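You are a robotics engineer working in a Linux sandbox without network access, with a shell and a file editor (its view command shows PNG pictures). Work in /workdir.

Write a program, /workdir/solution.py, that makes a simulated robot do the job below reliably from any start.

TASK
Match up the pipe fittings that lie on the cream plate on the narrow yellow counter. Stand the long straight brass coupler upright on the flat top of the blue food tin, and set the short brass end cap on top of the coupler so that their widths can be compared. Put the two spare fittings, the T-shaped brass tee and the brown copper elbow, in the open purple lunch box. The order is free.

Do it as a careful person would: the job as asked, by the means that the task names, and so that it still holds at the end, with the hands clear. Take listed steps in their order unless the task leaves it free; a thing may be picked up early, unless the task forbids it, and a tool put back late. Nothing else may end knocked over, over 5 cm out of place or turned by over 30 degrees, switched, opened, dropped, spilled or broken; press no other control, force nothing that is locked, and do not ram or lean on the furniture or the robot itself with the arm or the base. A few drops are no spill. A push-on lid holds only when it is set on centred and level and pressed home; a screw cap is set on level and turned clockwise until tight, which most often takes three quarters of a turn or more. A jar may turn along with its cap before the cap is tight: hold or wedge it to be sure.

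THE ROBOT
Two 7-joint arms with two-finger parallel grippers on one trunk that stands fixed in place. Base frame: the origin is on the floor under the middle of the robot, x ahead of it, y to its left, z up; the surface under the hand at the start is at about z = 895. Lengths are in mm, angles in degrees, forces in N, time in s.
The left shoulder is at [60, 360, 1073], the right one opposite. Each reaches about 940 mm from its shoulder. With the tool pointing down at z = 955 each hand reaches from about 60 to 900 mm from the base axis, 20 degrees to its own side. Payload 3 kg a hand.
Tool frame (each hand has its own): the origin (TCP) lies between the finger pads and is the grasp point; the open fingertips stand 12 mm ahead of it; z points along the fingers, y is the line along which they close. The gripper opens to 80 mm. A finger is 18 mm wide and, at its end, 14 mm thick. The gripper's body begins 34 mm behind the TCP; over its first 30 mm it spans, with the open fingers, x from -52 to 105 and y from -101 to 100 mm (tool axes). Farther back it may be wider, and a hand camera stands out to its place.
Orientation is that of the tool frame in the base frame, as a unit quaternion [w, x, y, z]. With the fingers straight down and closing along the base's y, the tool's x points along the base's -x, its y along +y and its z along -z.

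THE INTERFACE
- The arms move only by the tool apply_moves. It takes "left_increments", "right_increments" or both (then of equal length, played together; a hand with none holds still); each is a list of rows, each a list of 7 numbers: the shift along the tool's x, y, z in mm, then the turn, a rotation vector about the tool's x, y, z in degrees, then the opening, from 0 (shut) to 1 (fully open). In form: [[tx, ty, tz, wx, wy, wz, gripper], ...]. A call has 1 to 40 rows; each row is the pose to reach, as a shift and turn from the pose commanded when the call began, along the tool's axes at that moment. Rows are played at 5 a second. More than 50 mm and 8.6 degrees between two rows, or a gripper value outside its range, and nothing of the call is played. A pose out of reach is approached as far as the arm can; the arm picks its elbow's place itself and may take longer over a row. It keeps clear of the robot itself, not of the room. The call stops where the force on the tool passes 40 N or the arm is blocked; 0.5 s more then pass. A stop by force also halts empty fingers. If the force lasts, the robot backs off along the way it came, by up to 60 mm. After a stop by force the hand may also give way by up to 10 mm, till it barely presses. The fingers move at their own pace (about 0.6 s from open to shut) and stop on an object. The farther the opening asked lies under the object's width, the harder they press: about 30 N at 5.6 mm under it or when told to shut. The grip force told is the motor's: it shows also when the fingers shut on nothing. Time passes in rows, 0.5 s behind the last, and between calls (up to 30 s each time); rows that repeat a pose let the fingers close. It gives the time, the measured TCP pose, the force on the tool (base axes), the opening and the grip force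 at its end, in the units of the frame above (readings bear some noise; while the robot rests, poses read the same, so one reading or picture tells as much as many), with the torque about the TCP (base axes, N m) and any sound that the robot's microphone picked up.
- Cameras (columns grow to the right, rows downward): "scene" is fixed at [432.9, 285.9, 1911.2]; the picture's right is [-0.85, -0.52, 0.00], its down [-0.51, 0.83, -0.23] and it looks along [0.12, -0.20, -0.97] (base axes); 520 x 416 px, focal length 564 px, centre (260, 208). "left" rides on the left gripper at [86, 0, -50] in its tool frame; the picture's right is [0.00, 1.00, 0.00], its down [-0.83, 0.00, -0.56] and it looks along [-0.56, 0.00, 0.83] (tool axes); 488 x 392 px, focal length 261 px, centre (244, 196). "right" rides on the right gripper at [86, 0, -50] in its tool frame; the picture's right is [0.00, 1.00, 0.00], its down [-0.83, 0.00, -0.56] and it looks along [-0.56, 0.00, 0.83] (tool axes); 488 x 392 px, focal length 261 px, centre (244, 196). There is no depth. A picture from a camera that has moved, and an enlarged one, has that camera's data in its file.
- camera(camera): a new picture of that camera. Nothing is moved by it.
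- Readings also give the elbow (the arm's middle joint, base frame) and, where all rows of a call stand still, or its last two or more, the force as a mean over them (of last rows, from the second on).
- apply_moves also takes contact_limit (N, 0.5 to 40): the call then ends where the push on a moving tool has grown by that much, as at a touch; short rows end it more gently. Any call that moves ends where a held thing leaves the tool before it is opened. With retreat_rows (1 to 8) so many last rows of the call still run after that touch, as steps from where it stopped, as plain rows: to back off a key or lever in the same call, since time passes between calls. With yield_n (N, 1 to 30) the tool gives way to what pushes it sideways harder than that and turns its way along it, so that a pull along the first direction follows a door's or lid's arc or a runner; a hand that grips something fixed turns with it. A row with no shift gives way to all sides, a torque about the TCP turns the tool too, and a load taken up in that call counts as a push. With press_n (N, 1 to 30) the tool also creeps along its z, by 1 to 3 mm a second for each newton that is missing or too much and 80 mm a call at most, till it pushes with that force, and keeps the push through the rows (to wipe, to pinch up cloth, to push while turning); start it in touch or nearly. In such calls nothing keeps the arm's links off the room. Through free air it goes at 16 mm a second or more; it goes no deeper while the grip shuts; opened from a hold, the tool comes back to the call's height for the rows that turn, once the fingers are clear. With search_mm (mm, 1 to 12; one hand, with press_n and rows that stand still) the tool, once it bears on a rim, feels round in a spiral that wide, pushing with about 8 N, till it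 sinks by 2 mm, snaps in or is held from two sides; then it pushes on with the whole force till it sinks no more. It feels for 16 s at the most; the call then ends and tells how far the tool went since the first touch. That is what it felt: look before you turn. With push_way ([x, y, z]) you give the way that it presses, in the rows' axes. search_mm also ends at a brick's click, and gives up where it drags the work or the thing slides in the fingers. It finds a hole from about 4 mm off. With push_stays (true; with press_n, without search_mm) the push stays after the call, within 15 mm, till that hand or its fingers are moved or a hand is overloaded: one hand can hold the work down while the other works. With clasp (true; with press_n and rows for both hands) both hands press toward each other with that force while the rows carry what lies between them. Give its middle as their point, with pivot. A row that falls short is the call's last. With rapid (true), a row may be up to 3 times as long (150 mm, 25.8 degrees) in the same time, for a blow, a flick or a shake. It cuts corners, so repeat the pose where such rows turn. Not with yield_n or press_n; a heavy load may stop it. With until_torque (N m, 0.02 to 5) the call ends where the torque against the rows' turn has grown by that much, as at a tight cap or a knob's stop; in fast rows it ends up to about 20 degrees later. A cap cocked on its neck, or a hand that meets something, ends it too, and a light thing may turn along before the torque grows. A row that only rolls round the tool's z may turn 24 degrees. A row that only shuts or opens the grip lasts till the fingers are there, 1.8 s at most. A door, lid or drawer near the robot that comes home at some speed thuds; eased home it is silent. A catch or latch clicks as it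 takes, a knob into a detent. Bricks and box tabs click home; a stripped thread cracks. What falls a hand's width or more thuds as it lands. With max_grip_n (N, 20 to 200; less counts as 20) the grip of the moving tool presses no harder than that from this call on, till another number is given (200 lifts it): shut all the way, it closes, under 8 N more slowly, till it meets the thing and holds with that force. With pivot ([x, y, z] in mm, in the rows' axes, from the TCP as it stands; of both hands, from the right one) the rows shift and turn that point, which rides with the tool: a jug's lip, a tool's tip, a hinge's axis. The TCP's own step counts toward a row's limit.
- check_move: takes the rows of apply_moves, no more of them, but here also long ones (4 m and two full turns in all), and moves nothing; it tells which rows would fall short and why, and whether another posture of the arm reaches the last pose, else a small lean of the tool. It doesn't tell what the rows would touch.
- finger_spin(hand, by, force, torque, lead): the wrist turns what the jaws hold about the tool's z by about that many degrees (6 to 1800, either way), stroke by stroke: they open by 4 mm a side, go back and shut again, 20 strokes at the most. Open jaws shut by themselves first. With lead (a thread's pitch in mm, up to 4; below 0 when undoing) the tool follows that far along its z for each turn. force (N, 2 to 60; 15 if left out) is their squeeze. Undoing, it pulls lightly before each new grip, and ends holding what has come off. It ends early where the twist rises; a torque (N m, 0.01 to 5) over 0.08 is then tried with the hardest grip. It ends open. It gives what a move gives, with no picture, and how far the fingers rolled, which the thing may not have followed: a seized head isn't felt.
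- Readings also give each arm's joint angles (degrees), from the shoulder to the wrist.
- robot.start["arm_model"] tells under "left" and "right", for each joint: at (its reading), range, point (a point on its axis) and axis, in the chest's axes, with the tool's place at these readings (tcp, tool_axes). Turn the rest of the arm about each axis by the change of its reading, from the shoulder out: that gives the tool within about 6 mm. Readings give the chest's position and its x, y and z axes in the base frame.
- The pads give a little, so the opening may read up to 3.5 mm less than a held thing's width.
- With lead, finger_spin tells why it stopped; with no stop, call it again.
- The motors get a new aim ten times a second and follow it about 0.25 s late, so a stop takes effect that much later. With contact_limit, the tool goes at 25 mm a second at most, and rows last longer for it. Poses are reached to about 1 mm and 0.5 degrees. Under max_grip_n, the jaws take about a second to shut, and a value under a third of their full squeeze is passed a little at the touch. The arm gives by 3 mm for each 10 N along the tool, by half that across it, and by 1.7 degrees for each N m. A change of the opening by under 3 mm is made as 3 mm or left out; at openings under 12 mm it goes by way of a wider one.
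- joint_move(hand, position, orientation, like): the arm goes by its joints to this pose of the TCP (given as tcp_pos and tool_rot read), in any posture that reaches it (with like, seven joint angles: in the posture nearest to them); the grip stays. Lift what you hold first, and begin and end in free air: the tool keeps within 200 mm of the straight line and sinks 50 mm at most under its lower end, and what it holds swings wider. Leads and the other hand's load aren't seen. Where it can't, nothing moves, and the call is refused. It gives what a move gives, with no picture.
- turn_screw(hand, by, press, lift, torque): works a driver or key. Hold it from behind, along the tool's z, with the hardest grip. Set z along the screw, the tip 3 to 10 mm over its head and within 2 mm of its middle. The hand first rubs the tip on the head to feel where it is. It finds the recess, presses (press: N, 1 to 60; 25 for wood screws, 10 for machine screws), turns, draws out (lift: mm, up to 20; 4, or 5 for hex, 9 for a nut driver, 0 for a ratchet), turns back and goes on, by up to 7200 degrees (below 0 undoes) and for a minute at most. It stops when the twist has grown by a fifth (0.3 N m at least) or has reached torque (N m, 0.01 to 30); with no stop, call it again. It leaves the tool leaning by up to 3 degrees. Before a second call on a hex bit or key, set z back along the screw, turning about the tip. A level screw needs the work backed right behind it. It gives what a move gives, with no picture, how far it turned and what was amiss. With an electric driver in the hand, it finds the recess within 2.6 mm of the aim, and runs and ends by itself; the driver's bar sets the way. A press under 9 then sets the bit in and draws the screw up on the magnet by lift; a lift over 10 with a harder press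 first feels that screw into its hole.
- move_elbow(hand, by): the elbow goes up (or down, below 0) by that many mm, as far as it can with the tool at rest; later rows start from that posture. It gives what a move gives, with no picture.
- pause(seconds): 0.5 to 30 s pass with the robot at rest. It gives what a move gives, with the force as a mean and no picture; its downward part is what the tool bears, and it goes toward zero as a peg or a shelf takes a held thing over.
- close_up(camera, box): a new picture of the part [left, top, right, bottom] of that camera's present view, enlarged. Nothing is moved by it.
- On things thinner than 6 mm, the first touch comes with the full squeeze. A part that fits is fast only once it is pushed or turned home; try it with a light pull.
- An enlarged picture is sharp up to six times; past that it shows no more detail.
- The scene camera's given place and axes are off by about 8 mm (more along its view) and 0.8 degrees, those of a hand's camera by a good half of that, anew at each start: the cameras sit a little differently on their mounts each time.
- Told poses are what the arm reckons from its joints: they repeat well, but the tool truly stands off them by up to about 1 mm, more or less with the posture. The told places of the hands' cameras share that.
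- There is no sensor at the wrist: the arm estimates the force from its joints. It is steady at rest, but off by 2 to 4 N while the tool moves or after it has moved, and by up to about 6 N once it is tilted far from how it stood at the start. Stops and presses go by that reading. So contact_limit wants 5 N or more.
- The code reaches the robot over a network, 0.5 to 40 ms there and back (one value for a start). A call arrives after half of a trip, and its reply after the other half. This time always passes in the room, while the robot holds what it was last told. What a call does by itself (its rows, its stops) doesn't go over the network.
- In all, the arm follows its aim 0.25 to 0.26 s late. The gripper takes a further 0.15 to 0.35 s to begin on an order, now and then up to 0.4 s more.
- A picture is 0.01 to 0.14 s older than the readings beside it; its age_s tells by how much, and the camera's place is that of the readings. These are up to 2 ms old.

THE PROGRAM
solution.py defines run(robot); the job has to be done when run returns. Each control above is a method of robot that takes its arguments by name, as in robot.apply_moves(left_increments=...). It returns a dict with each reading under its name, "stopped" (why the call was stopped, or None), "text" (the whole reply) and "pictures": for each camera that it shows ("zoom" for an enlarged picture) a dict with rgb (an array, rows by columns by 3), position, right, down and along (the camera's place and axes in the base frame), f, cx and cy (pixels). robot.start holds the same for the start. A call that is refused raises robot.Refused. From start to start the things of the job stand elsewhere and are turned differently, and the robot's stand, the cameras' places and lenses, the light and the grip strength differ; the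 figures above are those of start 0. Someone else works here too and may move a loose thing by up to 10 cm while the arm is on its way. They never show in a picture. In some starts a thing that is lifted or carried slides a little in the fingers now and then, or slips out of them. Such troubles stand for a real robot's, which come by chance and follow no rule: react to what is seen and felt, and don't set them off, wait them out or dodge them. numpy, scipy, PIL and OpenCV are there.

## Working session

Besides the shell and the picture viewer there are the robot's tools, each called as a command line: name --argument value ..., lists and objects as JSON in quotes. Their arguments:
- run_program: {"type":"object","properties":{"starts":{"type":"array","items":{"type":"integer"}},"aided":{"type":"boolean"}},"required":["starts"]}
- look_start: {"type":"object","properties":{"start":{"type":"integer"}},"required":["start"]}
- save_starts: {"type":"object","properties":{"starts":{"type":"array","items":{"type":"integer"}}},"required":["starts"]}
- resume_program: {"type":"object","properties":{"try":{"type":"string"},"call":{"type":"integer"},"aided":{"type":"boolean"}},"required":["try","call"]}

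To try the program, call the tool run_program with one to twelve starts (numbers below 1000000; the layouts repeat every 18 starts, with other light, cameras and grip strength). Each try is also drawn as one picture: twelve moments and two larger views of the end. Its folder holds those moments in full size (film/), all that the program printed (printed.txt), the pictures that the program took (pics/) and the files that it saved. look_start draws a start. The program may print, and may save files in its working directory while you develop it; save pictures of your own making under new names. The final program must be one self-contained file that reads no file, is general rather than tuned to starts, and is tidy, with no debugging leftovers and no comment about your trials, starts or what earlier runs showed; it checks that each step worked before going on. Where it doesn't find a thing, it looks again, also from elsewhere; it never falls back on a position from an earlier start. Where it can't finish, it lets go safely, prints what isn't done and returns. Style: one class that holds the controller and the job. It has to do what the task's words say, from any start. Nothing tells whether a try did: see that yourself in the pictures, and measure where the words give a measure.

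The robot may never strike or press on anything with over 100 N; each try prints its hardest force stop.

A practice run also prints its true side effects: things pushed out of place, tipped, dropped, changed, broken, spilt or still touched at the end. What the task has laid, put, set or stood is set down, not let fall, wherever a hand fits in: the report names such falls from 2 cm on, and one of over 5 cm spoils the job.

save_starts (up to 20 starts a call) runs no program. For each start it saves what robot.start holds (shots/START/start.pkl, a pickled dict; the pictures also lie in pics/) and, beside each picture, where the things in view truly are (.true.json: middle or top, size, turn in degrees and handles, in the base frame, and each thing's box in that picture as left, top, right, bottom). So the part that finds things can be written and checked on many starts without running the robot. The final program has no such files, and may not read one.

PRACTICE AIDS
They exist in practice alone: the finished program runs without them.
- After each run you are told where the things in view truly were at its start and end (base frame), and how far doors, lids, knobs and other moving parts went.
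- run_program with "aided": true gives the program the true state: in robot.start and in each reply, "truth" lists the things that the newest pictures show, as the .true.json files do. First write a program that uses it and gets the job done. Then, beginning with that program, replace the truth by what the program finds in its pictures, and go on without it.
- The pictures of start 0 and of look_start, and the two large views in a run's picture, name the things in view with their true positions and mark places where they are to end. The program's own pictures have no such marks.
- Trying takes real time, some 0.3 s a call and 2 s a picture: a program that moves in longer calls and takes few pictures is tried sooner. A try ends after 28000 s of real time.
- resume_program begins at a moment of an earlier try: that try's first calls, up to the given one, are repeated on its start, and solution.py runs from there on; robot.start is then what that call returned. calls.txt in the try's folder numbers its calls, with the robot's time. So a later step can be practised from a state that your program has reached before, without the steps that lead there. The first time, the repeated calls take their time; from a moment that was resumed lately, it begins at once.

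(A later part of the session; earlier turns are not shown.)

View /workdir/runs/031_start2024/film.png

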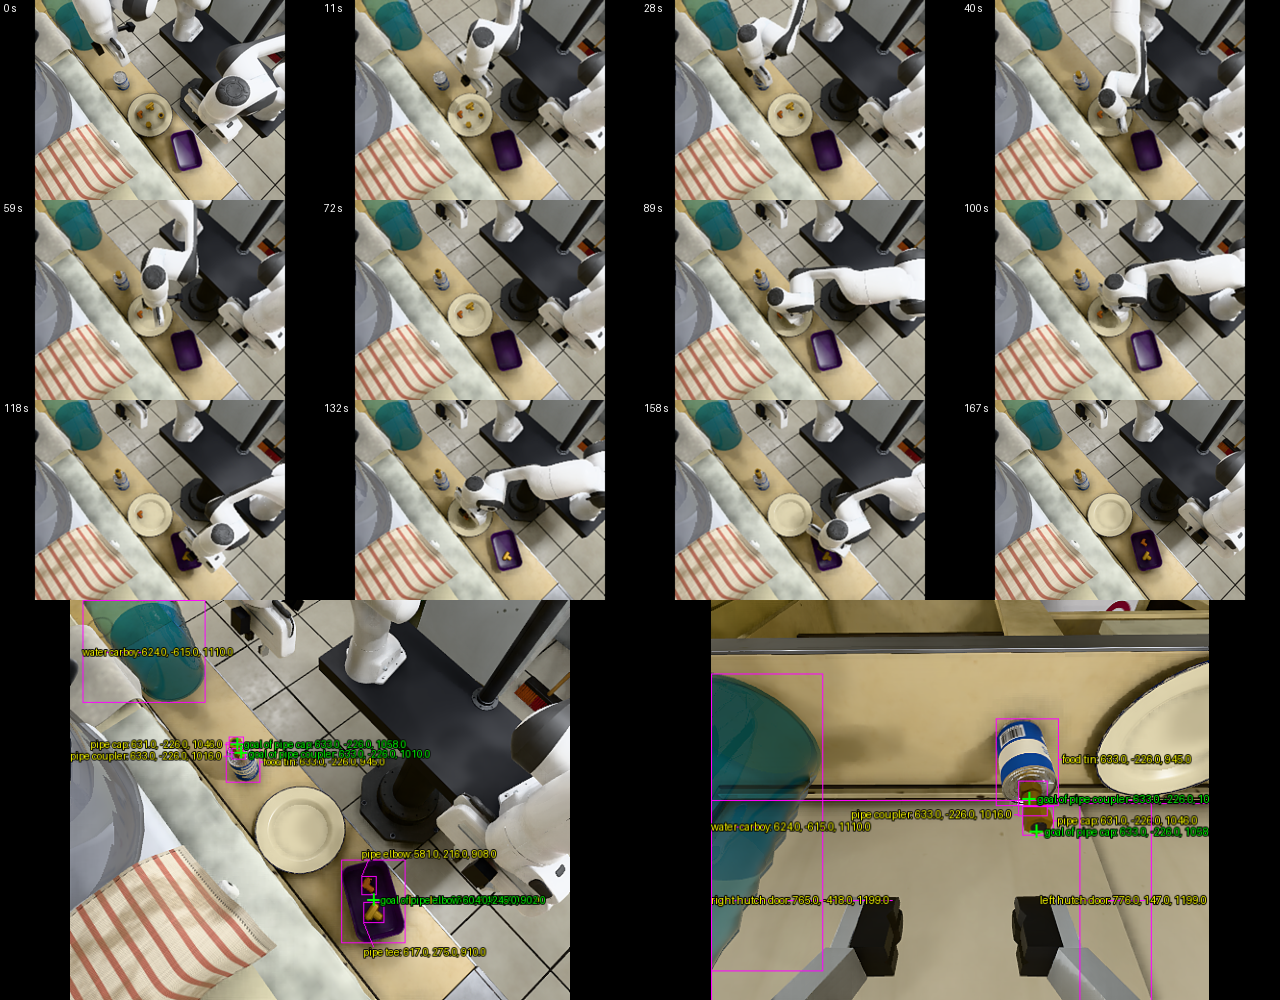

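run_program --starts '[3011,3012,3013,3015,3016,3017]'

```text
start 3011: the program ran to its end; ended at 169 s after 242 calls; force stops 0; side effects: none; picture: runs/032_start3011/film.png
truly, at the start (base frame, mm): pipe coupler middle [715.0, -10.0, 921.0], turned 0.0 degrees; food tin middle [601.0, -301.0, 945.0], turned 52.0 degrees; pipe cap middle [635.0, -10.0, 909.0], turned 2.0 degrees; pipe tee middle [648.0, -78.0, 911.0], turned 0.0 degrees; lunch box middle [657.0, 253.0, 919.0], turned 151.0 degrees; pipe elbow middle [711.0, -80.0, 909.0], turned 0.0 degrees; left hutch door middle [826.0, 97.0, 1199.0], slid to 0.0 (shut 0.0, open 500.0); right hutch door middle [815.0, -468.0, 1199.0], slid to 0.0 (shut 0.0, open 500.0); water carboy middle [674.0, -665.0, 1110.0], turned -75.0 degrees; enamel plate middle [674.0, -50.0, 907.0], turned 0.0 degrees; dish paste tub middle [755.0, 462.0, 968.0], turned -70.0 degrees; shelf cloth middle [851.0, -174.0, 1506.0], its own corners [[786.0, -235.0, 1438.0], [957.0, -241.0, 1521.0], [964.0, -120.0, 1521.0], [790.0, -116.0, 1443.0]], 80% lying open; processor dial middle [834.0, 118.0, 1595.0], turned to 0.0 degrees (shut 0.0, open 70.0)
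truly, at the end (base frame, mm): pipe coupler middle [601.0, -301.0, 1016.0], turned -29.0 degrees; food tin middle [601.0, -301.0, 945.0], turned 52.0 degrees; pipe cap middle [601.0, -301.0, 1046.0], turned -30.0 degrees; pipe tee middle [672.0, 282.0, 910.0], turned 15.0 degrees; lunch box middle [657.0, 253.0, 919.0], turned 151.0 degrees; pipe elbow middle [639.0, 221.0, 908.0], turned 15.0 degrees; right hutch door middle [815.0, -468.0, 1199.0], slid to 0.0 (shut 0.0, open 500.0); dish paste tub middle [755.0, 462.0, 968.0], turned -70.0 degrees; left hutch door middle [826.0, 97.0, 1199.0], slid to 0.0 (shut 0.0, open 500.0); water carboy middle [674.0, -665.0, 1110.0], turned -75.0 degrees; enamel plate middle [674.0, -50.0, 907.0], turned 0.0 degrees; dish soap bottle middle [835.0, 488.0, 1026.0], turned 0.0 degrees
truly, parts that move: left hutch door slides from 0 (shut) to 500 (open) mm: 0 at the start, 0 to 0 on the way, 0 at the end; right hutch door slides from 0 (shut) to 500 (open) mm: 0 at the start, 0 to 0 on the way, 0 at the end; processor dial turns from 0 (shut) to 70 (open) degrees: 0 at the start, 0 to 0 on the way, 0 at the end; counter drawer slides from 0 (shut) to 312 (open) mm: 45 at the start, 45 to 45 on the way, 45 at the end
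Done: the coupler stands on the tin with the cap on it; the tee and the elbow are in the box.

start 3012: the program ran to its end; ended at 176 s after 232 calls; force stops 0; side effects: none; picture: runs/032_start3012/film.png
truly, at the start (base frame, mm): pipe coupler middle [665.0, 90.0, 921.0], turned 0.0 degrees; food tin middle [693.0, -203.0, 945.0], turned 87.0 degrees; pipe cap middle [585.0, 90.0, 909.0], turned 2.0 degrees; pipe tee middle [598.0, 22.0, 911.0], turned 0.0 degrees; lunch box middle [633.0, 386.0, 919.0], turned -178.0 degrees; pipe elbow middle [661.0, 20.0, 909.0], turned 0.0 degrees; left hutch door middle [776.0, 197.0, 1199.0], slid to 0.0 (shut 0.0, open 500.0); right hutch door middle [765.0, -368.0, 1199.0], slid to 0.0 (shut 0.0, open 500.0); dish paste tub middle [705.0, 562.0, 968.0], turned -70.0 degrees; water carboy middle [624.0, -565.0, 1110.0], turned -75.0 degrees; enamel plate middle [624.0, 50.0, 907.0], turned 0.0 degrees; dish soap bottle middle [785.0, 588.0, 1026.0], turned 0.0 degrees; processor dial middle [784.0, 218.0, 1595.0], turned to 0.0 degrees (shut 0.0, open 70.0); shelf cloth middle [801.0, -74.0, 1506.0], its own corners [[736.0, -135.0, 1438.0], [907.0, -141.0, 1521.0], [914.0, -20.0, 1521.0], [740.0, -16.0, 1443.0]], 80% lying open
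truly, at the end (base frame, mm): pipe coupler middle [695.0, -203.0, 1016.0], turned -30.0 degrees; food tin middle [693.0, -203.0, 945.0], turned 87.0 degrees; pipe cap middle [694.0, -203.0, 1046.0], turned 30.0 degrees; pipe tee middle [633.0, 358.0, 910.0], turned -15.0 degrees; lunch box middle [633.0, 386.0, 919.0], turned -178.0 degrees; pipe elbow middle [632.0, 422.0, 908.0], turned -45.0 degrees; right hutch door middle [765.0, -368.0, 1199.0], slid to 0.0 (shut 0.0, open 500.0); left hutch door middle [776.0, 197.0, 1199.0], slid to 0.0 (shut 0.0, open 500.0); water carboy middle [624.0, -565.0, 1110.0], turned -75.0 degrees; dish paste tub middle [705.0, 562.0, 968.0], turned -70.0 degrees; enamel plate middle [625.0, 50.0, 907.0], turned 0.0 degrees
truly, parts that move: left hutch door slides from 0 (shut) to 500 (open) mm: 0 at the start, 0 to 0 on the way, 0 at the end; right hutch door slides from 0 (shut) to 500 (open) mm: 0 at the start, 0 to 0 on the way, 0 at the end; processor dial turns from 0 (shut) to 70 (open) degrees: 0 at the start, 0 to 0 on the way, 0 at the end; counter drawer slides from 0 (shut) to 312 (open) mm: 45 at the start, 45 to 45 on the way, 45 at the end
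Done: the coupler stands on the tin with the cap on it; the tee and the elbow are in the box.

start 3013: the program ran to its end; ended at 179 s after 231 calls; force stops 0; side effects: none; picture: runs/032_start3013/film.png
truly, at the start (base frame, mm): pipe coupler middle [715.0, 40.0, 921.0], turned 0.0 degrees; food tin middle [590.0, -171.0, 946.0], turned 89.0 degrees; pipe cap middle [635.0, 40.0, 909.0], turned 2.0 degrees; pipe tee middle [648.0, -28.0, 911.0], turned 0.0 degrees; lunch box middle [698.0, 281.0, 919.0], turned 173.0 degrees; pipe elbow middle [711.0, -30.0, 909.0], turned 0.0 degrees; left hutch door middle [826.0, 147.0, 1199.0], slid to 0.0 (shut 0.0, open 500.0); enamel plate middle [674.0, 0.0, 907.0], turned 0.0 degrees; dish paste tub middle [755.0, 512.0, 968.0], turned -70.0 degrees
truly, at the end (base frame, mm): pipe coupler middle [592.0, -171.0, 1017.0], turned 30.0 degrees; food tin middle [590.0, -171.0, 946.0], turned 89.0 degrees; pipe cap middle [592.0, -171.0, 1047.0], turned 30.0 degrees; pipe tee middle [694.0, 245.0, 910.0], turned 45.0 degrees; lunch box middle [698.0, 281.0, 919.0], turned 173.0 degrees; pipe elbow middle [702.0, 311.0, 908.0], turned -15.0 degrees; right hutch door middle [815.0, -418.0, 1199.0], slid to 0.0 (shut 0.0, open 500.0); left hutch door middle [826.0, 147.0, 1199.0], slid to 0.0 (shut 0.0, open 500.0); water carboy middle [674.0, -615.0, 1110.0], turned -75.0 degrees
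truly, parts that move: left hutch door slides from 0 (shut) to 500 (open) mm: 0 at the start, 0 to 0 on the way, 0 at the end; right hutch door slides from 0 (shut) to 500 (open) mm: 0 at the start, 0 to 0 on the way, 0 at the end; counter drawer slides from 0 (shut) to 312 (open) mm: 45 at the start, 45 to 45 on the way, 45 at the end
Done: the coupler stands on the tin with the cap on it; the tee and the elbow are in the box.

start 3015: the program ran to its end; ended at 172 s after 224 calls; force stops 0; side effects: none; picture: runs/032_start3015/film.png
truly, at the start (base frame, mm): pipe coupler middle [715.0, 40.0, 921.0], turned 0.0 degrees; food tin middle [708.0, -269.0, 945.0], turned 121.0 degrees; pipe cap middle [635.0, 40.0, 909.0], turned 2.0 degrees; pipe tee middle [648.0, -28.0, 911.0], turned 0.0 degrees; lunch box middle [654.0, 298.0, 919.0], turned 37.0 degrees; pipe elbow middle [711.0, -30.0, 909.0], turned 0.0 degrees; right hutch door middle [815.0, -418.0, 1199.0], slid to 0.0 (shut 0.0, open 500.0); left hutch door middle [826.0, 147.0, 1199.0], slid to 0.0 (shut 0.0, open 500.0); shelf cloth middle [851.0, -124.0, 1506.0], its own corners [[786.0, -185.0, 1438.0], [957.0, -191.0, 1521.0], [964.0, -70.0, 1521.0], [790.0, -66.0, 1443.0]], 80% lying open; water carboy middle [674.0, -615.0, 1110.0], turned -75.0 degrees; enamel plate middle [674.0, 0.0, 907.0], turned 0.0 degrees
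truly, at the end (base frame, mm): pipe coupler middle [709.0, -269.0, 1016.0], turned 30.0 degrees; food tin middle [708.0, -269.0, 945.0], turned 121.0 degrees; pipe cap middle [708.0, -268.0, 1046.0], turned 30.0 degrees; pipe tee middle [674.0, 272.0, 910.0], turned -15.0 degrees; lunch box middle [654.0, 298.0, 919.0], turned 37.0 degrees; pipe elbow middle [632.0, 327.0, 908.0], turned 1.0 degrees; right hutch door middle [815.0, -418.0, 1199.0], slid to 0.0 (shut 0.0, open 500.0); left hutch door middle [826.0, 147.0, 1199.0], slid to 0.0 (shut 0.0, open 500.0); water carboy middle [674.0, -615.0, 1110.0], turned -75.0 degrees; dish paste tub middle [755.0, 512.0, 968.0], turned -70.0 degrees
truly, parts that move: right hutch door slides from 0 (shut) to 500 (open) mm: 0 at the start, 0 to 0 on the way, 0 at the end; left hutch door slides from 0 (shut) to 500 (open) mm: 0 at the start, 0 to 0 on the way, 0 at the end; counter drawer slides from 0 (shut) to 312 (open) mm: 45 at the start, 45 to 45 on the way, 45 at the end
Done: the coupler stands on the tin with the cap on it; the tee and the elbow are in the box.

start 3016: the program ran to its end; ended at 180 s after 222 calls; force stops 0; side effects: none; picture: runs/032_start3016/film.png
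truly, at the start (base frame, mm): pipe coupler middle [715.0, 90.0, 921.0], turned 0.0 degrees; food tin middle [739.0, -140.0, 945.0], turned 54.0 degrees; pipe cap middle [635.0, 90.0, 909.0], turned 2.0 degrees; pipe tee middle [648.0, 22.0, 911.0], turned 0.0 degrees; lunch box middle [658.0, 341.0, 920.0], turned 58.0 degrees; pipe elbow middle [711.0, 20.0, 909.0], turned 0.0 degrees; right hutch door middle [815.0, -368.0, 1199.0], slid to 0.0 (shut 0.0, open 500.0); left hutch door middle [826.0, 197.0, 1199.0], slid to 0.0 (shut 0.0, open 500.0); water carboy middle [674.0, -565.0, 1110.0], turned -75.0 degrees; enamel plate middle [674.0, 50.0, 907.0], turned 0.0 degrees; dish paste tub middle [755.0, 562.0, 968.0], turned -70.0 degrees
truly, at the end (base frame, mm): pipe coupler middle [739.0, -140.0, 1016.0], turned -31.0 degrees; food tin middle [739.0, -140.0, 945.0], turned 55.0 degrees; pipe cap middle [738.0, -140.0, 1046.0], turned -90.0 degrees; pipe tee middle [686.0, 323.0, 910.0], turned 16.0 degrees; lunch box middle [658.0, 341.0, 919.0], turned 58.0 degrees; pipe elbow middle [626.0, 360.0, 909.0], turned 15.0 degrees; right hutch door middle [815.0, -368.0, 1199.0], slid to 0.0 (shut 0.0, open 500.0); water carboy middle [674.0, -565.0, 1110.0], turned -75.0 degrees; left hutch door middle [826.0, 197.0, 1199.0], slid to 0.0 (shut 0.0, open 500.0); dish paste tub middle [755.0, 562.0, 968.0], turned -70.0 degrees; enamel plate middle [675.0, 49.0, 907.0], turned 0.0 degrees
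truly, parts that move: right hutch door slides from 0 (shut) to 500 (open) mm: 0 at the start, 0 to 0 on the way, 0 at the end; left hutch door slides from 0 (shut) to 500 (open) mm: 0 at the start, 0 to 0 on the way, 0 at the end; counter drawer slides from 0 (shut) to 312 (open) mm: 45 at the start, 45 to 45 on the way, 45 at the end
Done: the coupler stands on the tin with the cap on it; the tee and the elbow are in the box.

start 3017: the program ran to its end; ended at 177 s after 238 calls; force stops 0; side effects: none; picture: runs/032_start3017/film.png
truly, at the start (base frame, mm): pipe coupler middle [715.0, 40.0, 921.0], turned 0.0 degrees; food tin middle [690.0, -324.0, 945.0], turned 145.0 degrees; pipe cap middle [635.0, 40.0, 909.0], turned 2.0 degrees; pipe tee middle [648.0, -28.0, 911.0], turned 0.0 degrees; lunch box middle [649.0, 218.0, 920.0], turned -77.0 degrees; pipe elbow middle [711.0, -30.0, 909.0], turned 0.0 degrees; left hutch door middle [826.0, 147.0, 1199.0], slid to 0.0 (shut 0.0, open 500.0); right hutch door middle [815.0, -418.0, 1199.0], slid to 0.0 (shut 0.0, open 500.0); enamel plate middle [674.0, 0.0, 907.0], turned 0.0 degrees; dish paste tub middle [755.0, 512.0, 968.0], turned -70.0 degrees; dish soap bottle middle [835.0, 538.0, 1026.0], turned 0.0 degrees; water carboy middle [674.0, -615.0, 1110.0], turned -75.0 degrees
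truly, at the end (base frame, mm): pipe coupler middle [690.0, -324.0, 1016.0], turned 30.0 degrees; food tin middle [690.0, -324.0, 945.0], turned 145.0 degrees; pipe cap middle [689.0, -323.0, 1046.0], turned 30.0 degrees; pipe tee middle [682.0, 226.0, 910.0], turned -31.0 degrees; lunch box middle [649.0, 218.0, 920.0], turned -76.0 degrees; pipe elbow middle [615.0, 209.0, 909.0], turned 1.0 degrees; right hutch door middle [815.0, -418.0, 1199.0], slid to 0.0 (shut 0.0, open 500.0); left hutch door middle [826.0, 147.0, 1199.0], slid to 0.0 (shut 0.0, open 500.0); water carboy middle [674.0, -615.0, 1110.0], turned -75.0 degrees
truly, parts that move: left hutch door slides from 0 (shut) to 500 (open) mm: 0 at the start, 0 to 0 on the way, 0 at the end; right hutch door slides from 0 (shut) to 500 (open) mm: 0 at the start, 0 to 0 on the way, 0 at the end; counter drawer slides from 0 (shut) to 312 (open) mm: 45 at the start, 45 to 45 on the way, 45 at the end
Done: the coupler stands on the tin with the cap on it; the tee and the elbow are in the box.
```

```bash
cd /workdir && cmp job.py solution.py && echo same && for d in runs/031_* runs/032_*; do echo "== $d"; cat $d/printed.txt; done
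```

```text
same
== runs/031_start2010
Done: the coupler stands on the tin with the cap on it; the tee and the elbow are in the box.
== runs/031_start2011
Done: the coupler stands on the tin with the cap on it; the tee and the elbow are in the box.
== runs/031_start2012
Done: the coupler stands on the tin with the cap on it; the tee and the elbow are in the box.
== runs/031_start2013
Done: the coupler stands on the tin with the cap on it; the tee and the elbow are in the box.
== runs/031_start2014
Done: the coupler stands on the tin with the cap on it; the tee and the elbow are in the box.
== runs/031_start2015
Done: the coupler stands on the tin with the cap on it; the tee and the elbow are in the box.
== runs/031_start2016
Done: the coupler stands on the tin with the cap on it; the tee and the elbow are in the box.
== runs/031_start2017
Done: the coupler stands on the tin with the cap on it; the tee and the elbow are in the box.
== runs/031_start2018
Done: the coupler stands on the tin with the cap on it; the tee and the elbow are in the box.
== runs/031_start2019
Done: the coupler stands on the tin with the cap on it; the tee and the elbow are in the box.
== runs/031_start2020
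Done: the coupler stands on the tin with the cap on it; the tee and the elbow are in the box.
== runs/031_start2024
Done: the coupler stands on the tin with the cap on it; the tee and the elbow are in the box.
== runs/032_start3011
Done: the coupler stands on the tin with the cap on it; the tee and the elbow are in the box.
== runs/032_start3012
Done: the coupler stands on the tin with the cap on it; the tee and the elbow are in the box.
== runs/032_start3013
Done: the coupler stands on the tin with the cap on it; the tee and the elbow are in the box.
== runs/032_start3015
Done: the coupler stands on the tin with the cap on it; the tee and the elbow are in the box.
== runs/032_start3016
Done: the coupler stands on the tin with the cap on it; the tee and the elbow are in the box.
== runs/032_start3017
Done: the coupler stands on the tin with the cap on it; the tee and the elbow are in the box.
```

View /workdir/runs/032_start3017/film.png

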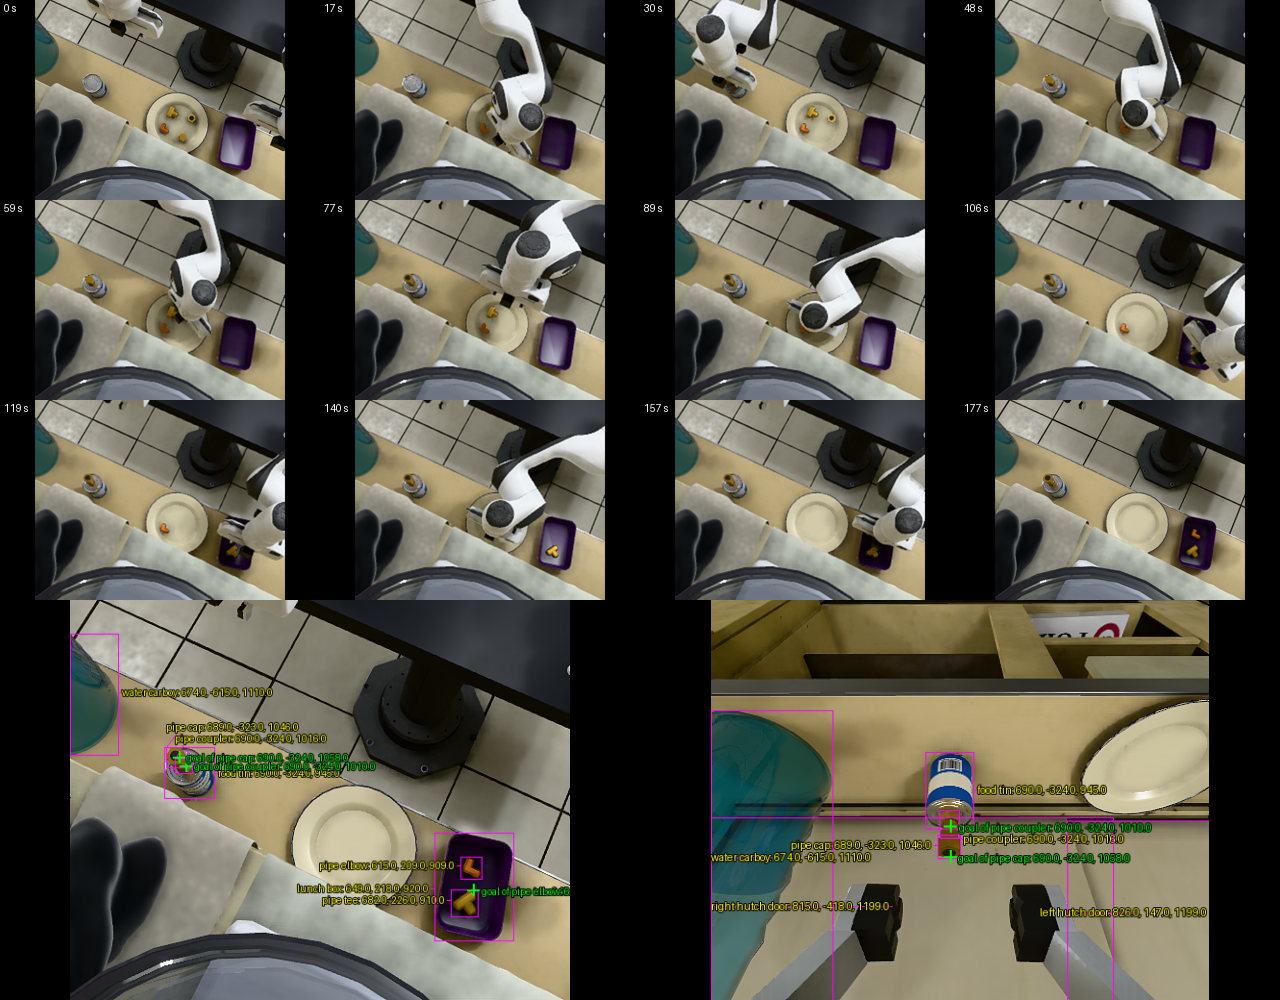

